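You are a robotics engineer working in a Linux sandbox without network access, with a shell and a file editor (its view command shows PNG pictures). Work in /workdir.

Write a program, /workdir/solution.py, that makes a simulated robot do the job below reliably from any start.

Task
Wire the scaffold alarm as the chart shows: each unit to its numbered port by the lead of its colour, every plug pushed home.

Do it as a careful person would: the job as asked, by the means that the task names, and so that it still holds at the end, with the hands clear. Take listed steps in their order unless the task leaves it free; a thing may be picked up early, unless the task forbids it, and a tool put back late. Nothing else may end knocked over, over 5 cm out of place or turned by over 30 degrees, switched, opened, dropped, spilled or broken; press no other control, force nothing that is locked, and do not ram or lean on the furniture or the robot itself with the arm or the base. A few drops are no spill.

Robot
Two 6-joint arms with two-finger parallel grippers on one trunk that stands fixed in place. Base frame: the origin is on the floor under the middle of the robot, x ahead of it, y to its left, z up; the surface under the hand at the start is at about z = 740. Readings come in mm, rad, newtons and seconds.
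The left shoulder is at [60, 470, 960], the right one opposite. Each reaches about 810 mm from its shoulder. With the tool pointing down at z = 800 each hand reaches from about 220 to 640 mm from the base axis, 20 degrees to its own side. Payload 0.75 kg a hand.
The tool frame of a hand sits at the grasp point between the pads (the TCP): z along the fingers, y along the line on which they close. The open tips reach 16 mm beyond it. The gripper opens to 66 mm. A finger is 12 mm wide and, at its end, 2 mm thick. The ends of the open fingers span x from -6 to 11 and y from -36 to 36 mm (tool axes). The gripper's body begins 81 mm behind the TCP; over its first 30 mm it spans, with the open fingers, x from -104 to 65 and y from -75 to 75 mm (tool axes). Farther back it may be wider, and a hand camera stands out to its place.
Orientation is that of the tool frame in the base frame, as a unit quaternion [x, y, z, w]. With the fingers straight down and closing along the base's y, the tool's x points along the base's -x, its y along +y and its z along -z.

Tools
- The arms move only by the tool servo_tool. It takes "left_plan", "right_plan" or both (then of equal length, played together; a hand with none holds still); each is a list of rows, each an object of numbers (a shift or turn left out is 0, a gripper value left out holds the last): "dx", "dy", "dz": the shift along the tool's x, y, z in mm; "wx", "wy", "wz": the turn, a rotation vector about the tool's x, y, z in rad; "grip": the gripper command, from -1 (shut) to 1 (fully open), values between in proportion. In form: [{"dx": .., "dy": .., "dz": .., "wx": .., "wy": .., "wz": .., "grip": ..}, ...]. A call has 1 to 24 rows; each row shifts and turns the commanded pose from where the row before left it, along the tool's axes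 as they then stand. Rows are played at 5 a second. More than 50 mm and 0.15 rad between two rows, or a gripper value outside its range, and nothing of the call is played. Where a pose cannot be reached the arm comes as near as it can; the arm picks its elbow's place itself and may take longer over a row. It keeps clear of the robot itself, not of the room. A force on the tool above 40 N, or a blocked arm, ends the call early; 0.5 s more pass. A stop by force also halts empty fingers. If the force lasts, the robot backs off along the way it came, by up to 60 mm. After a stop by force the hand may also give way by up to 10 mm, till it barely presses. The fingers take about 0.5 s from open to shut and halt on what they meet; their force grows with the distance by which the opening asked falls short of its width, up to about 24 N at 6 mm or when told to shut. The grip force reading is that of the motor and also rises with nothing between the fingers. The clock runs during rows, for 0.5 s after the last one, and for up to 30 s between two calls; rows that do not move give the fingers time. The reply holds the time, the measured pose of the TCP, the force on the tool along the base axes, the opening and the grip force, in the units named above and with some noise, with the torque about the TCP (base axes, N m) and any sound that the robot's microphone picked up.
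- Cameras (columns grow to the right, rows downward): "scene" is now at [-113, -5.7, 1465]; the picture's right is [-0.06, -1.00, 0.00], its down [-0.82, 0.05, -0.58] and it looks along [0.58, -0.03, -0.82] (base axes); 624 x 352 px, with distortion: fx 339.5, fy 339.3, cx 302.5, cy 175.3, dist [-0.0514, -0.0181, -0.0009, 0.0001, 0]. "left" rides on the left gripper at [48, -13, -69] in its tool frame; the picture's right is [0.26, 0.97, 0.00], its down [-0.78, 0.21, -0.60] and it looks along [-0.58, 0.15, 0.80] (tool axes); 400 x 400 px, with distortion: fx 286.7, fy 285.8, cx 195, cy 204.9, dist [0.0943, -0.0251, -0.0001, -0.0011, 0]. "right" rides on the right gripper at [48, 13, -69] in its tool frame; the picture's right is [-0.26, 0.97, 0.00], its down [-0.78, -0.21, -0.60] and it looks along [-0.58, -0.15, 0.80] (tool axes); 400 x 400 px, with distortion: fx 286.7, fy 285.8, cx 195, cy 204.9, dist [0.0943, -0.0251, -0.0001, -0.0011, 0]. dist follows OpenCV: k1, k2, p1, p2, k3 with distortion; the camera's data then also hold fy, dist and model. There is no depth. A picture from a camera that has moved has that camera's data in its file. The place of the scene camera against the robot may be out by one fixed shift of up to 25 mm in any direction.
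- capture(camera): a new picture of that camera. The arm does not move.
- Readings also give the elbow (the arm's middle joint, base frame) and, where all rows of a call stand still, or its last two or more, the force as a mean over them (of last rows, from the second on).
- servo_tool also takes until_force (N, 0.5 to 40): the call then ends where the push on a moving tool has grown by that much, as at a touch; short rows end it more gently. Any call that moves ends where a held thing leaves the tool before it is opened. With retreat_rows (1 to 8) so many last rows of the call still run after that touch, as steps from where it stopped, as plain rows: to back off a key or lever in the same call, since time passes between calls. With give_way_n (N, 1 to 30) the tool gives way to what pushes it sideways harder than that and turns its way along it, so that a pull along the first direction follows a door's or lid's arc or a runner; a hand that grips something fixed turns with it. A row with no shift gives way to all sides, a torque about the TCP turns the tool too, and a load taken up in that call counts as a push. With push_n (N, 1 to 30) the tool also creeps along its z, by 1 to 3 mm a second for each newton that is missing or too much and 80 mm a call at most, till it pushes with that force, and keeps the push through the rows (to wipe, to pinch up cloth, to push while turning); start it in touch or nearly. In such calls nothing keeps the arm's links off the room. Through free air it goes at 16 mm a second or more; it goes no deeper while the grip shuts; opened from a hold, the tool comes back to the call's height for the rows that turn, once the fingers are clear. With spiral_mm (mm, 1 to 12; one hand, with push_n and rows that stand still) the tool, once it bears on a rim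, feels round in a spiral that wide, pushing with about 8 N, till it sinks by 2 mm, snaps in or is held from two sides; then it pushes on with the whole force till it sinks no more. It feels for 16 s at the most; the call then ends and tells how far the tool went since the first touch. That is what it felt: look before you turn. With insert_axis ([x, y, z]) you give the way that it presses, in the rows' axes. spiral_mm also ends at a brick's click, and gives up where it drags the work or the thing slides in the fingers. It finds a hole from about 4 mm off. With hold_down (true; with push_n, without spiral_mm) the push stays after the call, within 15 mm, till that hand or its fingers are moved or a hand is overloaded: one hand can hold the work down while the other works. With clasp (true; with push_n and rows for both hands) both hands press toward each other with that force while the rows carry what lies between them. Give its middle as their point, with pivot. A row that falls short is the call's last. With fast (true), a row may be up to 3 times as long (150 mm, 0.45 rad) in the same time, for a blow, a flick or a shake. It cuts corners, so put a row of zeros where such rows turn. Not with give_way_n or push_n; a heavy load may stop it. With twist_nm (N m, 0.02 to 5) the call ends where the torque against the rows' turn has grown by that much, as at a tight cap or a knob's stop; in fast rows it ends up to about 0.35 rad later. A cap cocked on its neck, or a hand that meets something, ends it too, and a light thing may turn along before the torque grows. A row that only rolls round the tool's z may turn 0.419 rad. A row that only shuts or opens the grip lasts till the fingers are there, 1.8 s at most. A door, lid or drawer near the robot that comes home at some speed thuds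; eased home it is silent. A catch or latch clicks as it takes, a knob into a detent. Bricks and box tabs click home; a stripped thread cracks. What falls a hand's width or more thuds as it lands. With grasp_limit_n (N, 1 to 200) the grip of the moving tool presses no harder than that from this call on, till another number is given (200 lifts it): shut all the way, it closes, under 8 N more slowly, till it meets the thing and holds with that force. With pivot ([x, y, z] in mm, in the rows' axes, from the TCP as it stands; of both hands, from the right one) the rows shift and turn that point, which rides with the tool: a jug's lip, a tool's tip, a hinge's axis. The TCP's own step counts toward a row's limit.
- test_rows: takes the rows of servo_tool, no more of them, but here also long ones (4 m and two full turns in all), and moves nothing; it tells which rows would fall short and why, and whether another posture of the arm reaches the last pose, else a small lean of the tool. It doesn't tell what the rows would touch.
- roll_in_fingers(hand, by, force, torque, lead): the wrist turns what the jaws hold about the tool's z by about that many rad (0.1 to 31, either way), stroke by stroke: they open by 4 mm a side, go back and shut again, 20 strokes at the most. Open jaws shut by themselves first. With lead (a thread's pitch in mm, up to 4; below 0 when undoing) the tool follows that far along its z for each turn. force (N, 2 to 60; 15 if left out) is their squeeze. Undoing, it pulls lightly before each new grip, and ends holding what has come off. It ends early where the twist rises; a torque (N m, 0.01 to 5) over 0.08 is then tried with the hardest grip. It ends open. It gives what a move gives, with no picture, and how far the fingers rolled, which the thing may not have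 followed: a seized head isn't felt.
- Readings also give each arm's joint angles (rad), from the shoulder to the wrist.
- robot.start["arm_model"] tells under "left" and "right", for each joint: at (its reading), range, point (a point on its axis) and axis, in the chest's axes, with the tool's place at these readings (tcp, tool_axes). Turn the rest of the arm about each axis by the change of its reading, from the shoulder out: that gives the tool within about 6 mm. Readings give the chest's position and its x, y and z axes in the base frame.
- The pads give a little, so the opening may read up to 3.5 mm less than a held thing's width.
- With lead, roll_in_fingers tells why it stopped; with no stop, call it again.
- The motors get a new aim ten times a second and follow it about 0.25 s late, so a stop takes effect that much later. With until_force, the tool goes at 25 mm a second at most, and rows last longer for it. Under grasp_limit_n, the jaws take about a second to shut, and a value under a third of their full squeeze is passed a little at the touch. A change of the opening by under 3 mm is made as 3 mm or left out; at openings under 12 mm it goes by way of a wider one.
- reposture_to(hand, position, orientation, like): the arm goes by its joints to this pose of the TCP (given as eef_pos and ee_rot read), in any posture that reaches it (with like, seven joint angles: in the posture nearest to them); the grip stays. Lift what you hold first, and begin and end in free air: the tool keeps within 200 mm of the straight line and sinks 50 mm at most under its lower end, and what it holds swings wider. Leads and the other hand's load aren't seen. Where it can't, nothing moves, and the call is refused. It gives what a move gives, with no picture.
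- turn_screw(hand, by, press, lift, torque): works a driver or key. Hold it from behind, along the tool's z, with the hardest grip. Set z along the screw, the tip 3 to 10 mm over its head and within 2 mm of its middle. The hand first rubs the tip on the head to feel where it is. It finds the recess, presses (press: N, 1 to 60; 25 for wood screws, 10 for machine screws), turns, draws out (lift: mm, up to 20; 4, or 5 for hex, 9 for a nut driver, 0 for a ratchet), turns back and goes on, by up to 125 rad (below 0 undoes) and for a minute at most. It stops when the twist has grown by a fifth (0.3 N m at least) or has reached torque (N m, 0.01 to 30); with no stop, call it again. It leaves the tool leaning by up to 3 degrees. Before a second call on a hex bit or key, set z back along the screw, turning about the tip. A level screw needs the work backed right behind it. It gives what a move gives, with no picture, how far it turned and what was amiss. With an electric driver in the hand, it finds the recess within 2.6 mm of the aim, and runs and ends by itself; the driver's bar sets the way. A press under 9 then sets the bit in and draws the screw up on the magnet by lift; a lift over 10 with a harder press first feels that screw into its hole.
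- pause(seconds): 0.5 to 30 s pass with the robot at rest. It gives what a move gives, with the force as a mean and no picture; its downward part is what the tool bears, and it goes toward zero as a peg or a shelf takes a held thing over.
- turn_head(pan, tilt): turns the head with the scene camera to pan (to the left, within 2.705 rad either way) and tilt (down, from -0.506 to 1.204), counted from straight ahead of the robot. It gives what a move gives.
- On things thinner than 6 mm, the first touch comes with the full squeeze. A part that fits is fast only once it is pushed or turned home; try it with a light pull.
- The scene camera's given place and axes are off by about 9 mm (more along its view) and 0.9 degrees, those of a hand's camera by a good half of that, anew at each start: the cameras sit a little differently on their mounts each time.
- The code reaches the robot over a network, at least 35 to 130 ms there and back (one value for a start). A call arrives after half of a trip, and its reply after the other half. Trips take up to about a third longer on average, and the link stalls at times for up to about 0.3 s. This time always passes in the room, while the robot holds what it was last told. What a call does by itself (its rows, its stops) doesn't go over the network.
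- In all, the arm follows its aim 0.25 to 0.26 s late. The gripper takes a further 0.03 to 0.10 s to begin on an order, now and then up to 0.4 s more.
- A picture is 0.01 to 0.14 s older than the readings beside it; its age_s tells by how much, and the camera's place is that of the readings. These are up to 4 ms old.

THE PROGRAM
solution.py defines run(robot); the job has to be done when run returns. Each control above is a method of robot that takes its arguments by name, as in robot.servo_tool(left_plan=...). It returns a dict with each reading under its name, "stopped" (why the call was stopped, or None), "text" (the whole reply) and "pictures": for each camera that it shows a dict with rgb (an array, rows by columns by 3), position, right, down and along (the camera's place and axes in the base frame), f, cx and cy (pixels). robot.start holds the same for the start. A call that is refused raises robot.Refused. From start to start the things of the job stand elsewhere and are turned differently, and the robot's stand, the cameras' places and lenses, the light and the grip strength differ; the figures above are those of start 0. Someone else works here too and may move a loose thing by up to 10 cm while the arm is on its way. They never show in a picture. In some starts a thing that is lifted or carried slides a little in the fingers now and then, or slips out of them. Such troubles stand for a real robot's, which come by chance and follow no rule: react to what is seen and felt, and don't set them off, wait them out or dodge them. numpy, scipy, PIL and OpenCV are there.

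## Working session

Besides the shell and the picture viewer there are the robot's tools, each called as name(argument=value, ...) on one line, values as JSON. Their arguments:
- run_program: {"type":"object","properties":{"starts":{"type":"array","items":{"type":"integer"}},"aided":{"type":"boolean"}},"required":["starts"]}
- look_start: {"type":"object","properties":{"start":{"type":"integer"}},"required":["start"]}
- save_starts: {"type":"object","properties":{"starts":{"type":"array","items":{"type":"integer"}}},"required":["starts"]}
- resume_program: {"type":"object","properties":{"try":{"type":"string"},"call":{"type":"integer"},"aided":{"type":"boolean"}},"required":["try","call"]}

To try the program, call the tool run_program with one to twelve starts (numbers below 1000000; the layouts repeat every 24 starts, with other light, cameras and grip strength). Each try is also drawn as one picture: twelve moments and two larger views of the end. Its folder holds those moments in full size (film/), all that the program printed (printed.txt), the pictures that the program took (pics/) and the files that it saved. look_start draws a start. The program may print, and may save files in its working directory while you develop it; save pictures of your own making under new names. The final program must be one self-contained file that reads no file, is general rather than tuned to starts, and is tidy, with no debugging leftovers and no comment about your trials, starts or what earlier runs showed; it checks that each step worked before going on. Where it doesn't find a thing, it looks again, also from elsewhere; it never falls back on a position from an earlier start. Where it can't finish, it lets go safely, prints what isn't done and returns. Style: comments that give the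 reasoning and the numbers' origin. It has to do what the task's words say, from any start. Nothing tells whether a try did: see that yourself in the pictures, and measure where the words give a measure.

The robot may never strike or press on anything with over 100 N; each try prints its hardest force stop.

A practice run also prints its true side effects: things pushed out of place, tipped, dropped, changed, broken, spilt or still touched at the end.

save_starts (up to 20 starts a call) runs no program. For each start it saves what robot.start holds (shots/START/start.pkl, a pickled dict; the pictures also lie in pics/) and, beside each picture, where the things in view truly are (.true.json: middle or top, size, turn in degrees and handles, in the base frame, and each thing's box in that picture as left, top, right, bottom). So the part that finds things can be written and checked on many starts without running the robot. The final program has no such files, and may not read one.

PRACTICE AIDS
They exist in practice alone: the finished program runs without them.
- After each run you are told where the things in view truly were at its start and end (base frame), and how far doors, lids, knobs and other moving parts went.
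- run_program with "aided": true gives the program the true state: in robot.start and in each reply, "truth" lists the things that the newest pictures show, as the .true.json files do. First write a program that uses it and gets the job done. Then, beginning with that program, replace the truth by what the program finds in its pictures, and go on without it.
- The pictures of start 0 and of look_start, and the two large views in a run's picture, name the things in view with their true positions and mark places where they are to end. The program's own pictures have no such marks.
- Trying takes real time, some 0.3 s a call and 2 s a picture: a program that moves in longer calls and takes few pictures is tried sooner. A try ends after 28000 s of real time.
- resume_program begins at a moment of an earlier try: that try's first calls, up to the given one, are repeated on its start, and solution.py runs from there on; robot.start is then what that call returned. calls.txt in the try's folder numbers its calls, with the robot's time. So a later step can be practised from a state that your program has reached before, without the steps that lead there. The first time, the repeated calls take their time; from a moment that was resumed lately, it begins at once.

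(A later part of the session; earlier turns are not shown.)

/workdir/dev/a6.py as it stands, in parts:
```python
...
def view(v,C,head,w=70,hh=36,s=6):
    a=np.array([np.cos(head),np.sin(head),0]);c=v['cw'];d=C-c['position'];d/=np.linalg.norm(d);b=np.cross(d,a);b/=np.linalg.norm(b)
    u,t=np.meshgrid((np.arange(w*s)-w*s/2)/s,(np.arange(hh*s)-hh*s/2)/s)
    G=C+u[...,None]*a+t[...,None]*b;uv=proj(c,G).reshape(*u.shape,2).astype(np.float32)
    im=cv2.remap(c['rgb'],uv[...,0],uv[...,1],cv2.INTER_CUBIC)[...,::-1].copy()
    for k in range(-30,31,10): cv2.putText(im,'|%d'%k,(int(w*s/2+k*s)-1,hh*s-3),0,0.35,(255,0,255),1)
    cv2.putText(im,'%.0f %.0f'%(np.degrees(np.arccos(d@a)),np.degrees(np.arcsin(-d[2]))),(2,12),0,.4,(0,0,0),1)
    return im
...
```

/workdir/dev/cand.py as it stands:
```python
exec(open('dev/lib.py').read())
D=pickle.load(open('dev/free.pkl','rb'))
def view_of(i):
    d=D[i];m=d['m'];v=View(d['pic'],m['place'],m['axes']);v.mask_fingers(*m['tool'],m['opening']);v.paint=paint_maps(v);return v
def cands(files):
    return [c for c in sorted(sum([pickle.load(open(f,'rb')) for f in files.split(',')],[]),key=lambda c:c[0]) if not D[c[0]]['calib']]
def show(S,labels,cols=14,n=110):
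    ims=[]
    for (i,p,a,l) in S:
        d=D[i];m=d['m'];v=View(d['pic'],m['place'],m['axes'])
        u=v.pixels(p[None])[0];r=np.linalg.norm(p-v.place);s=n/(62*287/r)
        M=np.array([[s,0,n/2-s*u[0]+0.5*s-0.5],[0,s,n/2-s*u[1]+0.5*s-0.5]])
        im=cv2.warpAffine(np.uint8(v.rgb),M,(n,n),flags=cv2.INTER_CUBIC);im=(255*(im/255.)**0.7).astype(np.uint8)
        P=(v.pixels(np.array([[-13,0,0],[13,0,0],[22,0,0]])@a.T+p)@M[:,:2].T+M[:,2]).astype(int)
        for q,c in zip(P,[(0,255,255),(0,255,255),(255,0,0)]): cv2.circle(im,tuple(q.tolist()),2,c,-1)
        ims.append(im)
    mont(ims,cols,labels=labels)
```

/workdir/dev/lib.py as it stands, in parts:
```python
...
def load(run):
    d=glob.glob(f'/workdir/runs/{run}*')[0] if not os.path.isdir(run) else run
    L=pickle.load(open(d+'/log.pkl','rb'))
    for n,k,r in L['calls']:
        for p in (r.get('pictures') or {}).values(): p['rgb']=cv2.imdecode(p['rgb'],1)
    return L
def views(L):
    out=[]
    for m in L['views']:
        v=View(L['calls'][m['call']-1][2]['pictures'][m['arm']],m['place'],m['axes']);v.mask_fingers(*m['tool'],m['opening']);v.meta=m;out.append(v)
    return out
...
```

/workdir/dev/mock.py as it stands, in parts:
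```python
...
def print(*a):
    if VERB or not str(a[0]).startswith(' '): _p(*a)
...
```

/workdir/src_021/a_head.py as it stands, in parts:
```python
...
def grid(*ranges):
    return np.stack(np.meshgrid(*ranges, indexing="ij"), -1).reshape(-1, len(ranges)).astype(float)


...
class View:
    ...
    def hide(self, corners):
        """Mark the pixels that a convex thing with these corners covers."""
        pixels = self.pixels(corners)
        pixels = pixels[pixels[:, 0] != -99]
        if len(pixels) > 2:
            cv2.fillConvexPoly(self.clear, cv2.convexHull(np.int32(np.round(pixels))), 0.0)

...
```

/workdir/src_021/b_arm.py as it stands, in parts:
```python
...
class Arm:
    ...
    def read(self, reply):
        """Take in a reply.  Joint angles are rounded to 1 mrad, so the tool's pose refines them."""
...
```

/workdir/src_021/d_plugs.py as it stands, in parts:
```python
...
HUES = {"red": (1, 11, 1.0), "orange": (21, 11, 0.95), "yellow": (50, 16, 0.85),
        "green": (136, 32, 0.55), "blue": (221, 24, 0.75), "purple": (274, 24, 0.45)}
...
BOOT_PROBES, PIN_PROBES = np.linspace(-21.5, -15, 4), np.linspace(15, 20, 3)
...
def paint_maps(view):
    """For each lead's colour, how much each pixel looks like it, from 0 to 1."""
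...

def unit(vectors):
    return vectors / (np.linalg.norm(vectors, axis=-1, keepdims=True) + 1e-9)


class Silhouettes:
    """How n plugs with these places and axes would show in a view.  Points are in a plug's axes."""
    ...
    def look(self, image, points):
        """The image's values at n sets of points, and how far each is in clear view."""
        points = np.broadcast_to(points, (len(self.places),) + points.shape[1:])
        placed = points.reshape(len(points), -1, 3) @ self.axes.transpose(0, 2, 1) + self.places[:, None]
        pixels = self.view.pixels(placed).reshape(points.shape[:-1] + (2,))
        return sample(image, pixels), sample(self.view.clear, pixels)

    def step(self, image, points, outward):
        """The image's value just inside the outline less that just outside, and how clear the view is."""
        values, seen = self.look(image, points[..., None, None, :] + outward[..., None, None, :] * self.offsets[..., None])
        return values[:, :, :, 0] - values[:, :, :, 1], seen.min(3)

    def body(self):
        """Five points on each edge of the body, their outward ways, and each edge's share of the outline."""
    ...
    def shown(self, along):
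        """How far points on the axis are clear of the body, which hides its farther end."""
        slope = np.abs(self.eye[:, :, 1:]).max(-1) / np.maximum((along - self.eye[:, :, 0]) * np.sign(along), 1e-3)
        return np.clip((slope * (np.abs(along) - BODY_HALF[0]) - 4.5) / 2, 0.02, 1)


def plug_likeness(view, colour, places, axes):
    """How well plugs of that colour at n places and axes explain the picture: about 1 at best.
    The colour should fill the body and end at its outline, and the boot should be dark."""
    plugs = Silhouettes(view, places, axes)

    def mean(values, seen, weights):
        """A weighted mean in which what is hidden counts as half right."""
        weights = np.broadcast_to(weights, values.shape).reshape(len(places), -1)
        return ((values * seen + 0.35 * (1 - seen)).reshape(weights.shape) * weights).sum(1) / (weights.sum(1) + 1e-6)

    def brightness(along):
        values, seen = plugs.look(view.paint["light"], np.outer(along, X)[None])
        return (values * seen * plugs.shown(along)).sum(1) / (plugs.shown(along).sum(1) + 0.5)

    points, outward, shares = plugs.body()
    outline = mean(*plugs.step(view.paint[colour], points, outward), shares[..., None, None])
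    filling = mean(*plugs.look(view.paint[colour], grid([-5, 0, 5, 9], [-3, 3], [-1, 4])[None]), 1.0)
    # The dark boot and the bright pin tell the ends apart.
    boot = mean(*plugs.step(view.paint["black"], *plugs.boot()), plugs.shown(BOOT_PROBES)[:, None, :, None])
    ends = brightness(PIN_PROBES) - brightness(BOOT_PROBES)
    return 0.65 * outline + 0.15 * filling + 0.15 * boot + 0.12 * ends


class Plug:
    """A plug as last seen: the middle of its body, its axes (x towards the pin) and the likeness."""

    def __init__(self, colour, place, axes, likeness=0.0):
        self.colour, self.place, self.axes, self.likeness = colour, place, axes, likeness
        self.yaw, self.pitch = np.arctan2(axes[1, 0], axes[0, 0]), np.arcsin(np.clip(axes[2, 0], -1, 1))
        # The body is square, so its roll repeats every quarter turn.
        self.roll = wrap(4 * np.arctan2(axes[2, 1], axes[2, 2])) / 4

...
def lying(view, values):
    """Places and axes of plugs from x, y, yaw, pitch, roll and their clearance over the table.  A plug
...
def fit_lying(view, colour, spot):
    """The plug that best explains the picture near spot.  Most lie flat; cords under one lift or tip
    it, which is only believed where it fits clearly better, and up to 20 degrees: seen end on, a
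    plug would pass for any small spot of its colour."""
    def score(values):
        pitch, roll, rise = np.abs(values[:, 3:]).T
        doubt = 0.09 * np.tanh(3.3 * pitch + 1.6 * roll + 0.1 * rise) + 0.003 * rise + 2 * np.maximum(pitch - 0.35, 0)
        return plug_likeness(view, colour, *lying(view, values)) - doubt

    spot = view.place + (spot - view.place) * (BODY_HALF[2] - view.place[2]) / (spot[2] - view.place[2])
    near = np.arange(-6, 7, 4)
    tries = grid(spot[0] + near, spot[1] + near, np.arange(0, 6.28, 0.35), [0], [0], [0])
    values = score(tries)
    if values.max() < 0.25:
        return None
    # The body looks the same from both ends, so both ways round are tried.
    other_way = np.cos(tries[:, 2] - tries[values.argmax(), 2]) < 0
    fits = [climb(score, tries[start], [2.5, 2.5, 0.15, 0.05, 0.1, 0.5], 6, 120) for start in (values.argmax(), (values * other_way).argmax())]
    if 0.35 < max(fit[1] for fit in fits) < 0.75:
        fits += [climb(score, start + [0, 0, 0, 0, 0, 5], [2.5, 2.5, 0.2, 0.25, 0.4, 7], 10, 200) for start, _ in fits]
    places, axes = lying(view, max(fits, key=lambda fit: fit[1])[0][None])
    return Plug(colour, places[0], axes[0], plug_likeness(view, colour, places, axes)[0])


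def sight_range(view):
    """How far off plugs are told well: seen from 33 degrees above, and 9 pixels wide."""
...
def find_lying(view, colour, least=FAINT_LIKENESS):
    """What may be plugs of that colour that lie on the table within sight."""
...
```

```bash
cd /workdir && sed -n 331,800p src/g_job.py
```

```text
            if len(places) == 3:
                # With its pin in the hole, the plug pivots level between the fingers as the hand goes on.
                self.held = self.held.pivoted(GRIP_POINT, self.slant(angles[0]) * Y)
        # A plug that was creeping in may snap at the last moment.
        arm.relax()
        return "home" if arm.heard("snap") else outcome

    def pull(self, arm):
        """Draw the held plug out of its socket.  It wedges on the way out as it does on the way in."""
        pose = arm.pose()
        lag = arm.lags_at(pose).mean(0)
        for force, rocking in PULLS:
            self.work(arm, shifted(pose, -4 * X), lag, force, rocking)
            if self.held.on(*arm.tool()).pin()[0] < 1:
                break
        arm.relax()
        if self.held.on(*arm.tool()).pin()[0] > 1:
            raise Failed(f"the {self.held.colour} plug is stuck")

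    def bring(self, arm, socket):
        """Carry the held plug to a socket from above, so that it shoves no cord ahead of it."""
        self.travel(arm, self.pin_pose(socket, self.pin_angles(arm, socket), -17), CARRY_HEIGHT, step=30)

    def shed(self, arm, socket):
        """Rid the plug's front of a cord that it may have brought along: back away till the cord has
        sprung back, come again from above, and wipe down the face past the socket."""
        angles = self.pin_angles(arm, socket)
        arm.move(self.pin_pose(socket, angles, -80), step=20)
        arm.look()  #dbg
        self.bring(arm, socket)
        arm.look()  #dbg
        wipe = np.array([self.pin_pose(socket, angles, depth, (0, z)) for depth, z in ((-17, 16), (-5, 16), (-5, -9), (-24, -9), (-17, 0))])
        if self.bench.clearance(wipe, arm.opening).min() > 2:
            arm.move(*wipe, step=12, free=False)

    def insert(self, arm, socket):
        self.bring(arm, socket)
        if socket in self.bench.proud:
            self.shed(arm, socket)
        self.bench.tried.add(socket)
        self.bench.proud.discard(socket)
        outcomes = Counter()
        while (peck := outcomes["missed"] + outcomes["slid"] + outcomes["jammed"] // 2) < len(PECKS) and outcomes["jammed"] < 3 and outcomes["slid"] < 2:
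            self.check_held(arm)
            guess = self.held  #dbg
            self.held = fit_held(arm.look(0.0), self.held.on(*arm.tool())).within(*arm.tool())
            print('   held', arm.opening, 'pin', ((self.held.pin() - guess.pin()) @ guess.axes).round(1), 'pitch', round(np.degrees(np.arcsin(self.held.axes[:, 0] @ guess.axes[:, 2]))), round(float(self.held.likeness), 2), 'grip', ((GRIP_POINT - self.held.place) @ self.held.axes).round(1)); note(self.held, guess, socket)  #dbg
            angles = self.pin_angles(arm, socket)
            # A hard push would snap the plug in even on a cord, so that is kept for a second go.
            outcome = self.push(arm, socket, angles, PECKS[peck], np.inf if outcomes["jammed"] else 30)
            print('   ' + outcome, np.degrees(angles).round())  #dbg
            if outcome == "home":
                self.bench.seated.add(socket)
                self.held = None
                return self.release(arm, -X)
            outcomes[outcome] += 1
            if outcome != "missed":
                self.pull(arm)
            arm.move(self.pin_pose(socket, angles, -8), self.pin_pose(socket, angles, -17), step=8, free=False)
            if outcome == "jammed" and outcomes[outcome] == 1:
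                self.shed(arm, socket)
        raise Failed(f"the {self.held.colour} plug didn't go into {socket}")

    def release(self, arm, away):
        """Open, and draw the fingers out along their own plane before leaving in the given direction."""
        if self.held:
            self.bench.lose(self.held.on(*arm.tool()))
            self.held = None
        arm.grip(RELEASE_OPENING)
        pose = arm.pose()
        up = frame(pose[3], 0.0, pose[5])[:, 2]
        arm.move(shifted(pose, 20 * up + 8 * away), shifted(pose, 20 * up + 40 * away + 20 * Z), step=15)

    def put_down(self, arm, rest):
        axes = hand_axes(*rest[3:])
        lowest = min((self.held.corners() - GRIP_POINT) @ axes[2])
        rest = np.r_[rest[:2], max(rest[2], -lowest) + 1, rest[3:]]
        self.travel(arm, shifted(rest, 14 * Z), 45, step=25)
        arm.move(rest, step=8, free=False)
        print('   put down', self.held.on(*arm.tool()).place.round())  #dbg
        self.release(arm, 0 * X)

    def let_go(self, socket):
        """After a failure: lay down what is held, open the hand and lift it clear."""
        arm = self.busy
        try:
            if self.held and arm.opening > HELD_WIDTHS[0]:
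                turned = np.pi * (self.held.axes[0, 0] > 0)
                spots = resting_spots(self.arms, self.bench, self.held.on(*arm.tool()), socket)
                rest, cost = resting_pose(arm, self.bench, spots, turned, np.clip(self.held.pitch * np.cos(turned), 0, 0.6))
                pose = arm.pose()
                self.put_down(arm, rest if np.isfinite(cost) else np.r_[min(pose[0], -85), pose[1], 7, pose[3:5], 0])
        except Failed as failure:
            print("Letting go where the hand is:", failure)
        try:
            if self.held or arm and arm.pose()[2] < 45:
                self.release(arm, -X * (arm.pose()[0] > -60))
        except Failed as failure:
            print("The hand is not clear yet:", failure)

    # -- the order of work

    def next_lead(self):
        """A lead's second end follows its first.  Else the lead nearest the row goes first, so that
        none is dragged over another, unless its port would bar the way to the next one.  A lead that
        is left for later gets buried under the others' cords, so only many failures put it back."""
        def cost(colour):
            sockets = self.bench.open_sockets(colour)
            nearness = np.mean([plug.place[0] for plug in self.bench.loose[colour] or [self.bench.trace(colour)]])
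            barring = sum(hindrance(self.arms, self.bench, socket) for socket in sockets if socket in PORT_Y)
            return 500 * len(sockets) - nearness + 150 * barring + 200 * max(sum(self.failures[socket] for socket in sockets) - 4, 0)

        leads = [colour for colour in CHART if self.bench.open_sockets(colour) and self.attempts[colour] < MOST_ATTEMPTS]
        return min(leads, key=cost) if leads else None

    def next_end(self, colour):
        """The easier of a lead's loose plugs, and its socket: left plug to left socket, right to right."""
        plugs = sorted(self.bench.loose[colour], key=lambda plug: plug.place[1])
        sockets = sorted(self.bench.open_sockets(colour), key=lambda socket: SOCKETS[socket][1])
        if len(plugs) == 1:
            sockets.sort(key=lambda socket: np.linalg.norm(SOCKETS[socket] - plugs[0].place))

        ends = list(zip(plugs, sockets))
        costs = [min([option.cost for option in self.options(*end)], default=50) for end in ends]

        def cost(index):
            # A stiff cord shoves the other plug, who knows where, as its ends come together; that is
            # the worse, the harder that one is to take as it is.
            (plug, socket), (twin, _) = ends[index], ends[index - 1]
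            shove = max(np.linalg.norm(twin.place - plug.place) - np.linalg.norm(twin.place - SOCKETS[socket]), 0)
            return self.failures[socket] + costs[index] + shove / 100 * (1 + min(costs[index - 1], 4))

        return ends[min(range(len(ends)), key=cost)]

    def connect(self, colour):
        """Bring one plug of this lead a step on: into its socket, or to where it can be taken there from."""
        socket = self.bench.open_sockets(colour)[0]
        self.attempts[colour] += 1
        try:
            self.search(colour)
            if not self.bench.open_sockets(colour):
                return
            if not self.bench.loose[colour]:
                # Three such searches are enough.
                self.attempts[colour] += MOST_ATTEMPTS // 3
                raise Failed(f"no {colour} plug is to be seen")
            plug, socket = self.next_end(colour)
            plug, option = self.approach(plug, socket)
            self.pick(option.arm, plug, option.grasp, self.failures[socket])
            if option.rest is None:
                self.bench.tow(colour, SOCKETS[socket] - 36 * X)
                self.insert(option.arm, socket)
            else:
                self.bench.tow(colour, option.rest)
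                self.put_down(option.arm, option.rest)
        except Failed as failure:
            print("Trying again:", failure)
            self.failures[socket] += 1
            self.let_go(socket)

    def prepare(self):
        self.locate_row()
        for arm in self.arms if self.calibration.values[1] > 0 else self.arms[::-1]:
            self.calibrate(arm)
            for pose in SWEEP_POSES:
                if self.visit(arm, arm.mirrored(pose)):
                    self.observe(arm)
        print('swept', {c: [(p.place[:2].round().tolist(), round(np.degrees(p.yaw)), round(float(p.likeness), 2)) for p in ps] for c, ps in self.bench.loose.items()})  #dbg
        for colour in CHART:
            if not self.bench.loose[colour]:
                self.search(colour)

    def wire(self):
        """Plug in all leads, then look them over, and mend what a tug on a cord has undone."""
        for _ in range(4):
            while colour := self.next_lead():
                self.connect(colour)
            self.inspect()
            if not self.next_lead():
                break


def run(robot):
    job = Job(robot)
    try:
        job.prepare()
        job.wire()
    except (Failed, robot.Refused) as failure:
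        print("Giving up:", failure)
    try:
        if job.held:
            job.let_go(CHART[job.held.colour][0])
        if job.busy:
            job.park(job.busy)
    except (Failed, robot.Refused) as failure:
        print("The hand could not be put away:", failure)
    missing = [f"{colour} into {socket}" for colour in CHART for socket in job.bench.open_sockets(colour)]
    print("Not done: " + ", ".join(missing) if missing else "All sixteen plugs are home.")
```

```bash
cd /workdir && ls; cat dev/t27.py; cat dev/mock.py | head -150; cat dev/wrap.py; cat build.sh
```

```text
__pycache__
build.sh
dev
m1.png
m2.png
mask_left.png
mask_right.png
pics
runs
shots
solution.py
src
src_016
src_021
start0
# one line per plug attempt: t27.py RUNPREFIX
import re,glob,sys,numpy as np
def nums(s): return [float(x) for x in re.findall(r'-?\d+\.?\d*',s)]
for d in sorted(glob.glob(f'runs/{sys.argv[1]}*')):
    print(d);out='';F=[]
    for line in open(d+'/dbg.txt'):
        n=line.split(']')[0][1:];b=re.findall(r'\[(.*?)\]',line)
        if 'PLUG' in line:
            m=re.search(r'PLUG (\w+) ([A-Z]+|port \d) \[(.*?)\] (-?\d+) \S+ (left|right) cost (\S+)',line);g=nums(b[2]);p=nums(m[3])
            if 'w' in out.split('|')[-1]: print(out)
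            out=f'{n:>4} {m[1][:3]} {m[2][:7]:7s} {m[5][0]} ({p[0]:.0f},{p[1]:.0f},{p[2]:.0f}) {m[4]} c{float(m[6]):.1f} s{(g[0]-int(m[4])+180)%360-180:.0f} t{g[1]:.0f} r{g[2]:.0f}{"" if "rest None" in line else " STAGE"} |'
        elif '  width' in line: out+=f' w{nums(line)[1]}'
        elif '  lifted' in line: out+=f' lift{nums(line)[1]}'
        elif '  held' in line: g=nums(b[2]);p=nums(b[1]);out+=f" held({p[0]:.0f},{p[2]:.0f},{re.search(r'pitch (-?\d+)',line)[1]}) g({g[0]:.0f},{g[2]:.0f})";F=[]
        elif '  near' in line and 'slant' in line and nums(line)[-1]: out+=f' slant{nums(line)[-1]:.0f}'
        elif '  work' in line: F.append((nums(line)[1],'snap' in line,'stopped' in line))
        elif m:=re.search(r'  (home|jammed|missed|slid) ',line): out+=f' {m[1][:4]}@{([f for f,s,_ in F if s] or [max(f for f,_,_ in F)])[0]:.0f}'+'!'*sum(x[2] for x in F)
        elif 'put down' in line: out+=' put'+b[1]
        elif re.match(r'\[\d+\] [A-Z][a-z]',line): print(out);out='';print('    ',line.strip()[:110])
    print(out)
# kinematic mock: exercises the planning code without pictures
exec(open('dev/lib.py').read())
def note(*a): pass
_p=print
def print(*a):
    if VERB or not str(a[0]).startswith(' '): _p(*a)
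VERB=len(sys.argv)>2
class Mock:
    class Refused(Exception): pass
    def __init__(s,start): s.start=start;s.rows=0
    def test_rows(s,**k): return dict(text='ok')
def play(self,aims,opening=None):
    self.robot.rows+=len(self.rows_to(aims))+3
    self.aim=np.array(aims[-1]);self.joints=self.aim.copy()
    if opening is not None:
        if opening==0:
            p=self.pose();c=min(W,key=lambda q:np.linalg.norm(q.place-p[:3]));opening=12.
            assert np.linalg.norm(c.place-p[:3])<15;W.remove(c);self.c=c
        elif self.opening==12 and job.held is None and not getattr(self,'snapped',0):
            W.append(Plug(self.c.colour,np.r_[self.pose()[:2],6.2],frame(self.pose()[3]),.9))
        self.opening=opening;self.snapped=0
Arm.play=play
Arm.lags_at=lambda s,p:np.zeros((2,6))
Arm.force=lambda s:np.zeros(3)
def press(self,pose,lag,point,force):
    force=force[0]
    self.play([self.joints_for(pose[None])[0]])
    if force[0]>=18 and not FAIL: self.sounds+='snap';self.snapped=1
Arm.press=press;FAIL=0
Arm.look=lambda s,m=0:None
fit_held=lambda v,p:p
def observe(self,arm,least=0):
    p=arm.pose();c=p[:2]+60*frame(p[3])[:2,0]
    for q in W:
        if np.linalg.norm(q.place[:2]-c)<130:
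            self.bench.loose[q.colour]=([Plug(q.colour,q.place.copy(),q.axes,.9)]+[o for o in self.bench.loose[q.colour] if not overlap(o,q)])[:len(self.bench.open_sockets(q.colour))]
            t=self.bench.traces[q.colour]
            while len(t)>self.bench.missing(q.colour): t.remove(min(t,key=lambda u:np.linalg.norm(u.place-q.place)))
    return 1
see_socket=lambda v,s:Plug('red',SOCKETS[s]-13*X,np.eye(3),.9)
for r in sys.argv[1].split(','):
    L=load('010_start'+r);V=views(L);L['start']['stopped']=None
    job=Job(Mock(L['start']));job.calibration.values=L['views'][-1]['cal'];t=time.time()
    for i in list(range(7,15))+list(range(22,30)):
        v=V[i];v.paint=paint_maps(v);job.bench.take_in(v,0.58)
    W=[Plug(p.colour,p.place.copy(),p.axes,.9) for p in sum(job.bench.loose.values(),[])]
    job.observe=lambda *a:observe(job,*a)
    print('START',r,len(W),job.calibration.values[:4]);t=time.time()
    for a in job.arms: job.park(a)
    job.wire();job.park(job.busy)
    print('left',set(SOCKETS)-job.bench.seated,'rows',job.robot.rows,time.time()-t)


# ---- development logging
import pickle, time
np.set_printoptions(precision=2, suppress=True, linewidth=170)
_VIEWS, _CALLS = [], []
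_run, _look = run, Arm.look
def _logged_look(self, *a, **k):
    v = _look(self, *a, **k)
    _VIEWS.append(dict(call=len(_CALLS), arm=self.name, place=v.place.copy(), axes=v.axes.copy(), tool=self.tool(), opening=self.opening,
                       joints=self.joints.copy(), cal=self.calibration.values.copy(), pose=self.pose()))
    return v
Arm.look = _logged_look
class _Proxy:
    def __init__(s, r): s._r = r; s.start = r.start; s.Refused = r.Refused
    def __getattr__(s, n):
        f = getattr(s._r, n)
        def g(**k):
            r = f(**k); _CALLS.append((n, k, r)); return r
        return g
_print = print
_DBG = open('dbg.txt', 'w', buffering=1)
def print(*a, **k):
    _print(f'[{len(_CALLS)}]', *a, **k, file=_DBG)
    if isinstance(a[0], str) and a[0][:1].isupper() and a[0] != 'PLUG' or a[0] == 'cpu': _print(f'[{len(_CALLS)}]', *[str(x)[:110] for x in a], **k)
def note(held, guess, socket):
    _VIEWS[-1].update(held=(held.colour, held.place, held.axes), guess=(guess.place, guess.axes), socket=socket)
def run(robot):
    t = time.process_time()
    try: _run(_Proxy(robot))
    except Exception:
        import traceback; traceback.print_exc(file=_DBG); raise
    finally:
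        print('cpu', round(time.process_time() - t), 'pics', len(_VIEWS))
        if not globals().get('OFFLINE'):
            import io
            for n, k, r in _CALLS:
                for p in (r.get('pictures') or {}).values():
                    p['rgb'] = cv2.imencode('.png', np.asarray(p['rgb'], np.uint8))[1]
            pickle.dump(dict(start=robot.start, calls=_CALLS, views=_VIEWS), open('log.pkl', 'wb'))
#!/bin/bash
cd /workdir
if [ "$1" = dev ]; then cat src/*.py $2 dev/wrap.py > solution.py; else cat src/*.py | grep -v '#dbg$' > solution.py; fi
python3 -m py_compile solution.py && wc -l solution.py
```

```bash
cd /workdir && cat dev/t50.py; cat dev/lib.py; cat dev/snap.py; cat dev/g.sh
```

```text
# the last hover view before each failed attempt: t50.py RUNPREFIX [max per run+colour]
exec(open('dev/lib.py').read())
import re
ims=[];lab=[]
for d in sorted(glob.glob(f'runs/{sys.argv[1]}*')):
    L=None;n={}
    for line in open(d+'/dbg.txt'):
        if '   seen' in line: call=int(line[1:line.index(']')]);place=np.array([float(x) for x in re.findall(r'\[(.*?)\]',line)[1].split()])
        m=re.search(r"Trying again: (.*)",line)
        if m and 'no longer' not in m[1] and 'to be seen' not in m[1]:
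            col=[c for c in CHART if c in m[1]];k=(col[0] if col else '?');n[k]=n.get(k,0)+1
            if n[k]>int(sys.argv[2]): continue
            L=L or load(d);M=[x for x in L['views'] if x['call']==call][0]
            v=View(L['calls'][call-1][2]['pictures'][M['arm']],M['place'],M['axes']);u=v.pixels(place[None])[0].astype(int)+110
            ims.append(255*(cv2.copyMakeBorder(v.rgb,110,110,110,110,0)[u[1]-110:u[1]+110,u[0]-110:u[0]+110]/255)**0.8)
            lab.append(f"{d.split('start')[1]} {call} {k[:3]} "+('down' if 'get down' in m[1] else 'badly' if 'badly' in m[1] else 'slip' if 'slip' in m[1] else m[1][-12:]))
mont(ims,7,labels=lab)
import glob,pickle,numpy as np,time,sys,os
np.set_printoptions(precision=2,suppress=True,linewidth=170)
exec(''.join(open(f).read() for f in sorted(glob.glob('/workdir/src/*.py'))))
def load(run):
    d=glob.glob(f'/workdir/runs/{run}*')[0] if not os.path.isdir(run) else run
    L=pickle.load(open(d+'/log.pkl','rb'))
    for n,k,r in L['calls']:
        for p in (r.get('pictures') or {}).values(): p['rgb']=cv2.imdecode(p['rgb'],1)
    return L
def views(L):
    out=[]
    for m in L['views']:
        v=View(L['calls'][m['call']-1][2]['pictures'][m['arm']],m['place'],m['axes']);v.mask_fingers(*m['tool'],m['opening']);v.meta=m;out.append(v)
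    return out
def mont(ims,cols,out='/workdir/m1.png',scale=1,labels=None,flip=True):
    R=[]
    for i,im in enumerate(ims):
        im=np.clip(im,0,255).astype(np.uint8)
        if im.ndim==2: im=np.dstack([im]*3)
        im=im[...,::-1].copy()
        if flip: im=im[::-1,::-1].copy()
        if scale!=1: im=cv2.resize(im,None,fx=scale,fy=scale,interpolation=cv2.INTER_CUBIC if scale>1 else cv2.INTER_AREA)
        if labels is not None: cv2.putText(im,str(labels[i]),(2,12),0,0.45,(0,255,255),1)
        R.append(im)
    H=max(i.shape[0] for i in R);W=max(i.shape[1] for i in R)
    M=np.zeros(((len(R)+cols-1)//cols*H,cols*W,3),np.uint8)
    for k,i in enumerate(R): M[k//cols*H:k//cols*H+i.shape[0],k%cols*W:k%cols*W+i.shape[1]]=i
    cv2.imwrite(out,M)
def draw(im,view,place,axes,col=(255,0,255),s=1):
    C=grid([-1,1],[-1,1],[-1,1])*BODY_HALF
    P=(view.pixels(np.vstack([C,[[13,0,0],[22,0,0],[-13,0,0],[-23,0,0]]])@axes.T+place)+0.5)*s-0.5
    for i,j in [(i,j) for i in range(8) for j in range(i) if bin(i^j).count('1')==1]+[(8,9)]:
        cv2.line(im,tuple((P[i]*16).astype(int).tolist()),tuple((P[j]*16).astype(int).tolist()),col,1,cv2.LINE_AA,4)
"""usage: snap.py RUN CALL 'code using job' -> solution.py that resumes the job's state after that call"""
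import sys,os,pickle,base64,glob,subprocess,cv2,numpy as np
run,N,code=sys.argv[1],int(sys.argv[2]),sys.argv[3]
d=glob.glob(f'/workdir/runs/{run}*')[0]
cache=f'{d}/snap{N}.pkl'
if not os.path.exists(cache):
    L=pickle.load(open(d+'/log.pkl','rb'))
    for n,k,r in L['calls']:
        for p in (r.get('pictures') or {}).values(): p['rgb']=cv2.imdecode(p['rgb'],1)
    os.chdir('/tmp')
    G={'OFFLINE':True}
    exec(open(d+'/solution.py').read(),G)
    jobs=[];init=G['Job'].__init__
    def grab(s,r): jobs.append(s);init(s,r)
    G['Job'].__init__=grab
    class Stop(BaseException): pass
    aims={}
    class R:
        start=L['start'];i=0
        class Refused(Exception): pass
        def __getattr__(s,n):
            def f(**k):
                if s.i>=N: raise Stop
                m,kk,r=L['calls'][s.i];s.i+=1
                assert m==n,(s.i,m,n)
                for a in jobs[0].arms: aims[a.name]=a.aim.copy()
                return r
            return f
    try: G['run'](R())
    except Stop: pass
    j=jobs[0];P=lambda p:p and (p.colour,p.place,p.axes,float(p.likeness))
    st=dict(L['start']);st['pictures']={k:{**p,'rgb':np.zeros((2,2,3))} for k,p in st['pictures'].items()}
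    S=dict(start=st,cal=j.calibration.values,arms=[(aims[a.name],a.lags,{k:v for k,v in a.reply.items() if k!='pictures'}) for a in j.arms],
           busy=j.busy and j.busy.index,held=P(j.held),seated=j.bench.seated,tried=j.bench.tried,
           loose={c:[P(p) for p in ps] for c,ps in j.bench.loose.items()},traces={c:[P(p) for p in ps] for c,ps in j.bench.traces.items()},
           attempts=j.attempts,failures=j.failures,snaps=getattr(j,'snaps',[24,24,18,24]))
    pickle.dump(S,open(cache,'wb'))
blob=base64.b64encode(open(cache,'rb').read()).decode()
open('/tmp/resume.py','w').write(f'''
import pickle, base64
_S = pickle.loads(base64.b64decode("{blob}"))
def _prepare(job):
    job.calibration.values = _S['cal']
    for arm, (aim, lags, reply) in zip(job.arms, _S['arms']):
        arm.read(reply); arm.aim, arm.lags, arm.sounds = aim, lags, ''
    job.busy = None if _S['busy'] is None else job.arms[_S['busy']]
    job.held = _S['held'] and Plug(*_S['held'])
    job.bench.seated, job.bench.tried, job.attempts, job.failures, _ = _S['seated'], _S['tried'], _S['attempts'], _S['failures'], _S['snaps']
    job.bench.loose = {{c: [Plug(*p) for p in ps] for c, ps in _S['loose'].items()}}
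    job.bench.traces = {{c: [Plug(*p) for p in ps] for c, ps in _S['traces'].items()}}
    arm = job.busy
    globals().update(job=job, arm=arm)
    exec(_CODE, globals())
_CODE = {code!r}
Job.prepare = _prepare
_init = Job.__init__
def _resumed(job, robot):
    robot.start = _S['start']; _init(job, robot)
Job.__init__ = _resumed
''')
subprocess.run(['/workdir/build.sh','dev','/tmp/resume.py'])
#!/bin/bash
# g.sh RUN FROM TO [all]
if [ -z "$4" ]; then grep -v -e "  down [83] " -e "  down -1" -e "push [24567] " /workdir/runs/$1*/dbg.txt; else cat /workdir/runs/$1*/dbg.txt; fi | awk -F'[][]' -v a=$2 -v b=$3 '($2>=a && $2<=b)' | sed 's/the force on the tool passed.*/40N/; s/yaw, tilt, roll/ytr/; s/ rest None//' | cut -c1-150
```

```bash
cd /workdir && python3 dev/t50.py 021 4; python3 dev/t27.py 021_start247 | cut -c1-150; python3 dev/t27.py 021_start258 | cut -c1-150
```

```text
runs/021_start247
  49 ora BEACON  l (-30,335,6) 88 c4.7 s-166 t36 r16 STAGE | w11.9 put-163.  338.    9.
  62 red BATTERY l (-23,421,6) 75 c1.5 s0 t24 r-16 | w11.9 held(2,2,2) g(-3,4) home@22
  92 red port 1  l (-114,68,7) -105 c0.2 s0 t24 r0 | w11.8 held(0,0,1) g(-1,2) home@22
 120 ora port 2  l (-33,-6,7) -66 c0.7 s0 t24 r8 | w11.9 held(1,1,1) g(-2,4) home@22
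 150 ora BEACON  l (-167,338,7) 115 c0.2 s0 t20 r0 | w11.9 held(-2,0,2) g(-0,4) miss@7 held(-0,0,1) g(-0,4) home@22
 185 pur port 7  r (-64,-60,6) 88 c0.7 s0 t20 r-8 | w11.8 held(-0,-0,0) g(-0,4) home@18
 212 pur CAMERA  r (-83,-376,6) -73 c0.3 s0 t20 r0 | w11.9 held(-1,-1,0) g(-2,3) home@22
 237 gre port 4  r (-147,-109,7) 90 c0.7 s0 t24 r8 | w11.9 held(-1,-0,0) g(-1,5) home@12
 262 gre MOTION  r (-148,-265,6) -83 c0.2 s0 t24 r0 | w11.8 held(-1,-1,0) g(-0,4) home@18
 287 blu port 5  l (-160,35,6) -87 c1.1 s0 t32 r-8 | w11.8 held(1,1,1) g(-1,3) home@24!
 320 blu KEYPAD  l (-183,252,7) 92 c0.2 s0 t24 r0 | w11.9 held(-0,0,1) g(-2,2) home@22
 347 bla LAMP    r (-187,-367,8) -87 c0.5 s0 t20 r0 | w11.9 held(0,-0,-1) g(-3,3) miss@7 held(-0,-1,-2) g(-2,3) home@22
 385 bla port 8  r (-185,-107,7) 91 c0.4 s0 t24 r8 |
     [393] Trying again: the fingers didn't get down beside the black plug
 395 bla port 8  r (-186,-108,8) 89 c0.7 s0 t24 r8 |
     [403] Trying again: the fingers didn't get down beside the black plug
 405 bla port 8  r (-184,-106,7) 89 c0.7 s0 t28 r8 |
     [413] Trying again: the fingers didn't get down beside the black plug
 415 bla port 8  r (-183,-106,6) 89 c0.7 s0 t28 r8 |
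     [423] Trying again: the fingers didn't get down beside the black plug
 425 bla port 8  r (-182,-107,7) 87 c0.8 s0 t28 r8 |
     [433] Trying again: the fingers didn't get down beside the black plug
 435 bla port 8  r (-180,-107,7) 87 c0.8 s0 t24 r8 |
     [443] Trying again: the fingers didn't get down beside the black plug
 445 bla port 8  r (-180,-109,8) 86 c0.9 s0 t28 r8 |
     [453] Trying again: the fingers didn't get down beside the black plug
 455 yel port 6  r (-192,-110,8) 85 c0.6 s0 t24 r8 |
     [463] Trying again: the fingers didn't get down beside the yellow plug
 465 yel port 6  r (-188,-108,8) 84 c0.8 s0 t28 r8 |
     [473] Trying again: the fingers didn't get down beside the yellow plug
 475 yel GATE    r (-211,-478,7) -93 c0.4 s0 t28 r0 | w11.8 held(-1,-0,2) g(-2,4) miss@7 held(-1,0,1) g(-1,4) home@18
 513 yel port 6  r (-187,-108,7) 70 c1.1 s0 t20 r8 |
     [521] Trying again: the fingers didn't get down beside the yellow plug
 523 yel port 6  r (-187,-108,7) 70 c1.2 s0 t20 r8 |
     [531] Trying again: the fingers didn't get down beside the yellow plug
 533 yel port 6  r (-187,-108,8) 69 c1.3 s0 t20 r16 | w11.9 held(-1,0,2) g(-4,5) home@12
 556 whi port 3  l (-208,97,8) -93 c0.6 s0 t24 r-8 | w11.9 held(0,1,1) g(-0,3) home@12
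 583 whi SIREN   l (-200,318,7) 96 c0.3 s0 t24 r0 | w11.8 held(-1,0,0) g(-2,3) home@22
 610 bla port 8  r (-167,-96,7) 86 c0.8 s0 t28 r8 | w11.8 held(1,-1,-2) g(-5,3) home@18
     [649] All sixteen plugs are home.

runs/021_start258
  49 ora port 2  l (-51,40,7) -91 c0.8 s0 t20 r8 | w11.9 held(-0,-0,1) g(1,4) home@22
  77 ora BEACON  l (-49,357,6) 62 c1.0 s-14 t32 r-8 | w11.9 held(-1,-0,0) g(-1,4) home@18
 100 pur port 7  r (-35,-61,6) 86 c1.4 s0 t20 r-8 | w11.9 held(0,0,0) g(-1,4) home@18
 128 pur CAMERA  r (-69,-378,6) -71 c0.5 s0 t32 r0 | w11.9 held(-0,0,0) g(-2,2) home@18
 157 red BATTERY l (-122,429,7) 95 c0.4 s0 t24 r0 | w11.9 held(-1,0,2) g(-3,3) home@18
 187 red port 1  l (-108,92,6) -84 c0.3 s0 t20 r0 |
     [189] Trying again: the red plug is no longer where it was
 193 red port 1  l (-107,95,9) -82 c0.6 s0 t20 r0 |
     [195] Trying again: the red plug is no longer where it was
 199 red port 1  l (-108,95,9) -82 c0.5 s0 t24 r-8 |
     [201] Trying again: the red plug is no longer where it was
 233 red port 1  l (-108,94,9) -82 c0.5 s0 t20 r0 |
     [235] Trying again: the red plug is no longer where it was
 267 red port 1  r (-110,130,7) 87 c1.0 s0 t24 r0 |
     [270] Trying again: the red plug is no longer where it was

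     [357] Trying again: no red plug is to be seen
 359 red port 1  l (-108,94,7) -84 c0.7 s0 t24 r0 |
     [362] Trying again: the red plug is no longer where it was
 362 bla LAMP    r (-134,-363,6) -90 c0.7 s0 t24 r0 | w11.9 held(2,0,0) g(-4,0) miss@7 held(-1,0,1) g(-3,0) home@18
 402 bla port 8  r (-160,-70,9) 96 c0.6 s0 t36 r0 | w11.9 held(1,-1,-4) g(-3,-6) home@22
 432 gre port 4  r (-151,-107,7) 101 c0.4 s0 t24 r8 | w11.9 held(1,1,0) g(-2,5) home@22
 465 gre MOTION  r (-153,-271,6) -85 c0.3 s0 t24 r0 | w11.9 held(-0,-0,0) g(-3,3) home@22
 491 whi port 3  l (-197,118,6) -93 c1.2 s0 t20 r-8 | w11.9 held(-2,-0,1) g(-0,3) miss@7 held(-0,0,1) g(0,3) home@18
 531 whi SIREN   l (-195,316,6) 107 c0.6 s0 t24 r8 | w11.9 held(-1,-0,0) g(-2,4) home@18
 555 blu port 5  r (-228,19,6) -99 c2.3 s0 t24 r-24 | w14.6 lift12.2 held(1,1,2) g(-3,8) home@22
 586 blu KEYPAD  l (-179,253,7) 92 c0.5 s0 t20 r0 | w11.9 held(-2,-0,2) g(-0,3) home@18
 623 red port 1  l (-113,93,8) -72 c1.0 s-14 t24 r-8 |
     [625] Trying again: the red plug is no longer where it was
 625 yel port 6  r (-205,-49,6) 90 c1.2 s0 t24 r16 | w11.9 held(2,1,2) g(-3,4) home@18
 653 yel GATE    r (-204,-328,7) -99 c0.8 s0 t28 r-8 | w11.9 held(-0,1,3) g(-1,4) home@18
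 714 red port 1  l (-112,94,8) -71 c0.9 s0 t20 r0 |
     [716] Trying again: the red plug is no longer where it was

     [730] Not done: red into port 1
```

View /workdir/m1.png

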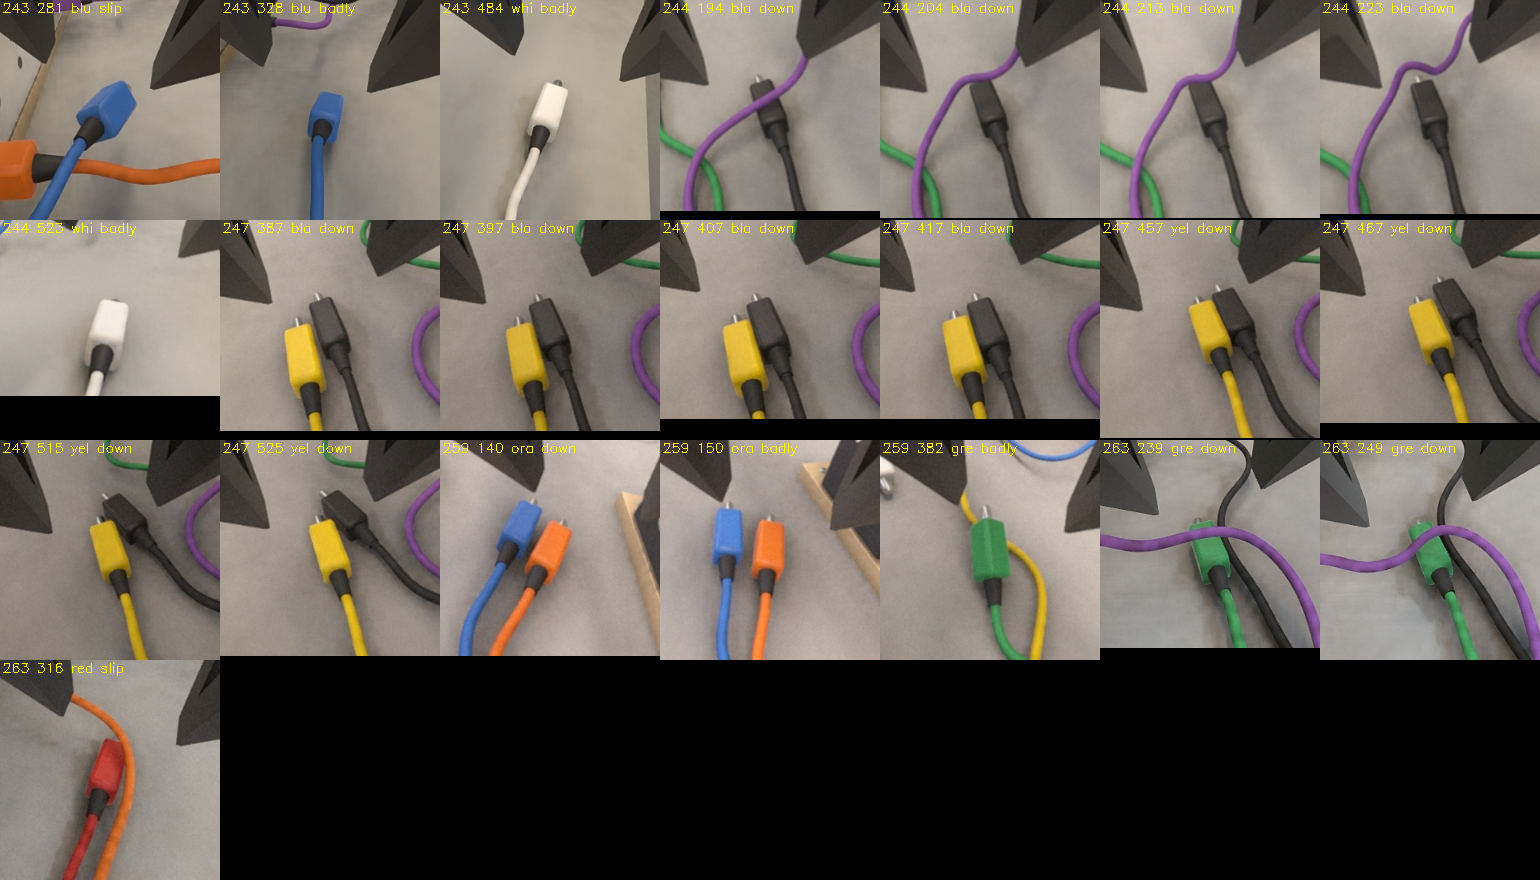

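```bash
cd /workdir && cat dev/t51.py; cat dev/t44.py; cat dev/t49.py; tail -2 runs/021_start247/dbg.txt
```

```text
exec(open('dev/lib.py').read())
def aware(v,col):
    w=copy(v);f=np.max([v.paint[c] for c in HUES if c!=col],0);w.clear=v.clear*(1-np.clip(4*f-1,0,1));return w
ims=[];lab=[]
for run,col,calls,spot in [('021_start258','red',(187,189,191,193,195,201,235),[-108,94,7]),('021_start244','black',(194,204),[-111,-116,6]),('021_start263','green',(239,249),None)]:
    L=load(run)
    for v in views(L):
        if v.meta['call'] in calls:
            v.paint=paint_maps(v)
            s=np.array(spot if spot else find_lying(v,col)[0].place,float)
            a,b=fit_lying(v,col,s),fit_lying(aware(v,col),col,s)
            print(run[-3:],v.meta['call'],*[(p.place.round(1),round(np.degrees(p.yaw)),round(np.degrees(p.pitch)),round(float(p.likeness),2)) if p else None for p in (a,b)])
            im=cv2.resize(np.clip(v.rgb,0,255).astype(np.uint8),None,fx=2,fy=2,interpolation=cv2.INTER_CUBIC)
            if b: draw(im,v,b.place,b.axes,(0,255,255),2)
            u=v.pixels(s[None])[0].astype(int)*2+120;ims.append(cv2.copyMakeBorder(im,120,120,120,120,0)[u[1]-120:u[1]+120,u[0]-120:u[0]+120]);lab.append(v.meta['call'])
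mont(ims,6,labels=lab)
# t44.py PATCH 'params' OUT : refit all labelled black candidates
exec(open('dev/cand.py').read());exec(open(sys.argv[1]).read());P.update(eval(sys.argv[2]))
B=pickle.load(open('dev/black.pkl','rb'));R=[];last=None
for o in B:
    if last!=o['i']: v=view_of(o['i']);last=o['i']
    p=fit_lying(v,'black',o['spot'])
    R.append(None if p is None else (o['i'],p.place,p.axes,float(p.likeness)))
pickle.dump(R,open(sys.argv[3],'wb'))
T=np.array([r[3] if r else 0 for r,o in zip(R,B) if o['true'] and o['vis']>0.9]);Fa=np.array([r[3] if r and on_table(r[1]) else 0 for r,o in zip(R,B) if not o['true']])
up=sum(1 for r,o in zip(R,B) if r and o['true'] and o['vis']>0.9 and r[1][2]>10)
rev=sum(1 for r,o in zip(R,B) if r and o['true'] and o['vis']>0.9 and r[2][:,0]@o['ref'][1][:,0]<0)
print(sys.argv[2],'true',len(T),np.percentile(T,[2,5,10,25,50]),'false',len(Fa),np.percentile(Fa,[50,75,90,95,98]),'auc',round((T[:,None]>Fa).mean(),4),'raised',up,'reversed',rev)
# socket fits with overlay: t49.py RUN 'sockets' 'calls'
exec(open('dev/lib.py').read())
L=load(sys.argv[1]);V=views(L);want=eval(sys.argv[3]);ims=[];lab=[]
for v in V:
    if v.meta['call'] in want:
        v.paint=paint_maps(v);G=socket_gaps(v,SOCKETS)
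        print(v.meta['call'],v.meta['pose'].round(1),{k:(round(float(p.likeness),2),round(float(face_gap(p)),1),round(float(p.place[2]),1)) for k,(p,g) in G.items()})
        for s in sys.argv[2].split(','):
            if s in G:
                p=G[s][0];k=5;im=cv2.resize(np.clip(v.rgb,0,255).astype(np.uint8),None,fx=k,fy=k,interpolation=cv2.INTER_CUBIC);im=(255*(im/255.)**0.7).astype(np.uint8);raw=im.copy()
                draw(im,v,p.place,p.axes,(0,255,255),k);u=(v.pixels(p.place[None]+[4,0,0])[0]*k).astype(int)+190
                for x in raw,im: ims.append(cv2.copyMakeBorder(x,190,190,190,190,0)[u[1]-190:u[1]+190,u[0]-190:u[0]+190]);lab.append(f"{v.meta['call']} {s} {G[s][1]:.1f}")
mont(ims,4,labels=lab)
[649] All sixteen plugs are home.
[649] cpu 119 pics 84
```

```bash
cd /workdir && python3 - <<'E'
import re
p='src/d_plugs.py';s=open(p).read()
old=s[s.index('def plug_likeness'):s.index('class Plug:')]
new='''def plug_likeness(view, colour, places, axes, cover=None):
    """How well plugs of that colour at n places and axes explain the picture: about 1 at best.
    The colour should fill the body and end at its outline, and the boot should be dark."""
    plugs = Silhouettes(view, places, axes)

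    def mean(paint, points, outward=None, weights=1.0):
        """Of a paint at points, or of its step there.  What is hidden counts as half right, and so
        at least does what the cover, a map of other leads, may hide."""
        spots = points[..., None, :]
        values, seen = plugs.look(view.paint[paint], spots) if outward is None else plugs.step(view.paint[paint], points, outward)
        if cover is not None:
            values = values + plugs.look(cover, spots)[0] * np.maximum(0.35 - values, 0)
        weights = np.broadcast_to(weights, values.shape).reshape(len(places), -1)
        return ((values * seen + 0.35 * (1 - seen)).reshape(weights.shape) * weights).sum(1) / (weights.sum(1) + 1e-6)

    def brightness(along):
        values, seen = plugs.look(view.paint["light"], np.outer(along, X)[None])
        return (values * seen * plugs.shown(along)).sum(1) / (plugs.shown(along).sum(1) + 0.5)

    points, outward, shares = plugs.body()
    outline = mean(colour, points, outward, shares[..., None, None])
    filling = mean(colour, grid([-5, 0, 5, 9], [-3, 3], [-1, 4])[None])
    # The dark boot and the bright pin tell the ends apart.
    boot = mean("black", *plugs.boot(), plugs.shown(BOOT_PROBES)[:, None, :, None])
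    ends = brightness(PIN_PROBES) - brightness(BOOT_PROBES)
    return 0.65 * outline + 0.15 * filling + 0.15 * boot + 0.12 * ends


'''
s=s.replace(old,new)
s=s.replace('''def unit(vectors):''','''def other_paints(view, colour, among):
    """How surely each pixel shows one of these colours other than the given one.  Shade and glare
    look half black and half white, so those two have to be plainer than the hues."""
    surely = [4 * view.paint[other] - (1 if other in HUES else 2.6) for other in among if other != colour]
    return np.clip(np.max(surely, axis=0), 0, 1)


def unit(vectors):''')
s=s.replace('''        return plug_likeness(view, colour, *lying(view, values)) - doubt

''','''        return plug_likeness(view, colour, *lying(view, values), cover) - doubt

    cover = other_paints(view, colour, HUES)
''')
s=s.replace('''    return Plug(colour, places[0], axes[0], plug_likeness(view, colour, places, axes)[0])


def sight_range''','''    return Plug(colour, places[0], axes[0], plug_likeness(view, colour, places, axes, cover)[0])


def sight_range''')
open(p,'w').write(s)
E
cat > dev/t52.py <<'E'
exec(open('dev/lib.py').read())
for run,col,calls,spot in [('021_start258','red',(187,189,191,193,195,201,235,625),[-108,94,7]),('021_start244','black',(194,204),[-111,-116,6]),('021_start263','green',(239,249),None)]:
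    L=load(run)
    for v in views(L):
        if v.meta['call'] in calls:
            v.paint=paint_maps(v)
            F=find_lying(v,col)
            s=np.array(spot if spot else F[0].place,float)
            a=fit_lying(v,col,s)
            print(run[-3:],v.meta['call'],*[(p.place.round(1),round(np.degrees(p.yaw)),round(np.degrees(p.pitch)),round(float(p.likeness),2)) if p else None for p in [a]+F])
E
python3 dev/t52.py; echo "P={}" > /tmp/nop.py; cat dev/cand.py | head -20; time python3 dev/t44.py /tmp/nop.py '{}' /tmp/o.pkl
```

```text
258 187 (array([-107.8,   92.3,    6.3]), -83, 0, 0.72) (array([-107.8,   92.4,    6.3]), -83, 0, 0.72)
258 189 (array([-108.2,   93.3,    6.3]), -83, 0, 0.7) (array([-108.2,   93.3,    6.3]), -83, 0, 0.7)
258 191 (array([-108. ,   92.8,    6.3]), -84, 0, 0.75) (array([-108. ,   92.8,    6.3]), -83, 0, 0.75)
258 193 (array([-108. ,   91.7,    7.3]), -82, 0, 0.79) (array([-107.7,   93.2,    8. ]), -82, -4, 0.82)
258 195 (array([-108. ,   93.2,    6.3]), -83, 0, 0.71) (array([-108. ,   93.1,    6.3]), -83, 0, 0.71)
258 201 (array([-108.3,   93. ,    6.5]), -81, -1, 0.69) (array([-108.3,   93.2,    6.6]), -81, -2, 0.69)
258 235 (array([-108.2,   93.3,    6.6]), -83, -1, 0.73) (array([-108.1,   93. ,    6.3]), -83, 0, 0.72)
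258 625 (array([-108.8,   93.8,    6.7]), 97, 0, 0.57)
244 194 (array([-111.5, -115.8,    7.2]), 79, 1, 0.81) (array([-111.5, -115.4,    7.1]), 78, 3, 0.81)
244 204 (array([-108.9, -113.2,    7.1]), 76, 1, 0.87) (array([-108.9, -113.1,    6.9]), 77, 1, 0.87)
263 239 (array([ -78.8, -281.1,    6.5]), -67, -1, 0.68) (array([ -78.8, -281. ,    6.6]), -67, -1, 0.68)
263 249 (array([ -76.8, -277.1,    8.4]), -66, -8, 0.71) (array([ -76.6, -277.3,    8. ]), -67, -8, 0.71)
exec(open('dev/lib.py').read())
D=pickle.load(open('dev/free.pkl','rb'))
def view_of(i):
    d=D[i];m=d['m'];v=View(d['pic'],m['place'],m['axes']);v.mask_fingers(*m['tool'],m['opening']);v.paint=paint_maps(v);return v
def cands(files):
    return [c for c in sorted(sum([pickle.load(open(f,'rb')) for f in files.split(',')],[]),key=lambda c:c[0]) if not D[c[0]]['calib']]
def show(S,labels,cols=14,n=110):
    ims=[]
    for (i,p,a,l) in S:
        d=D[i];m=d['m'];v=View(d['pic'],m['place'],m['axes'])
        u=v.pixels(p[None])[0];r=np.linalg.norm(p-v.place);s=n/(62*287/r)
        M=np.array([[s,0,n/2-s*u[0]+0.5*s-0.5],[0,s,n/2-s*u[1]+0.5*s-0.5]])
        im=cv2.warpAffine(np.uint8(v.rgb),M,(n,n),flags=cv2.INTER_CUBIC);im=(255*(im/255.)**0.7).astype(np.uint8)
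        P=(v.pixels(np.array([[-13,0,0],[13,0,0],[22,0,0]])@a.T+p)@M[:,:2].T+M[:,2]).astype(int)
        for q,c in zip(P,[(0,255,255),(0,255,255),(255,0,0)]): cv2.circle(im,tuple(q.tolist()),2,c,-1)
        ims.append(im)
    mont(ims,cols,labels=labels)
{} true 148 [0.64 0.69 0.7  0.78 0.86] false 171 [0.54 0.61 0.67 0.69 0.72] auc 0.9855 raised 1 reversed 2
real	1m31.020s
user	1m29.404s
sys	0m0.617s
```

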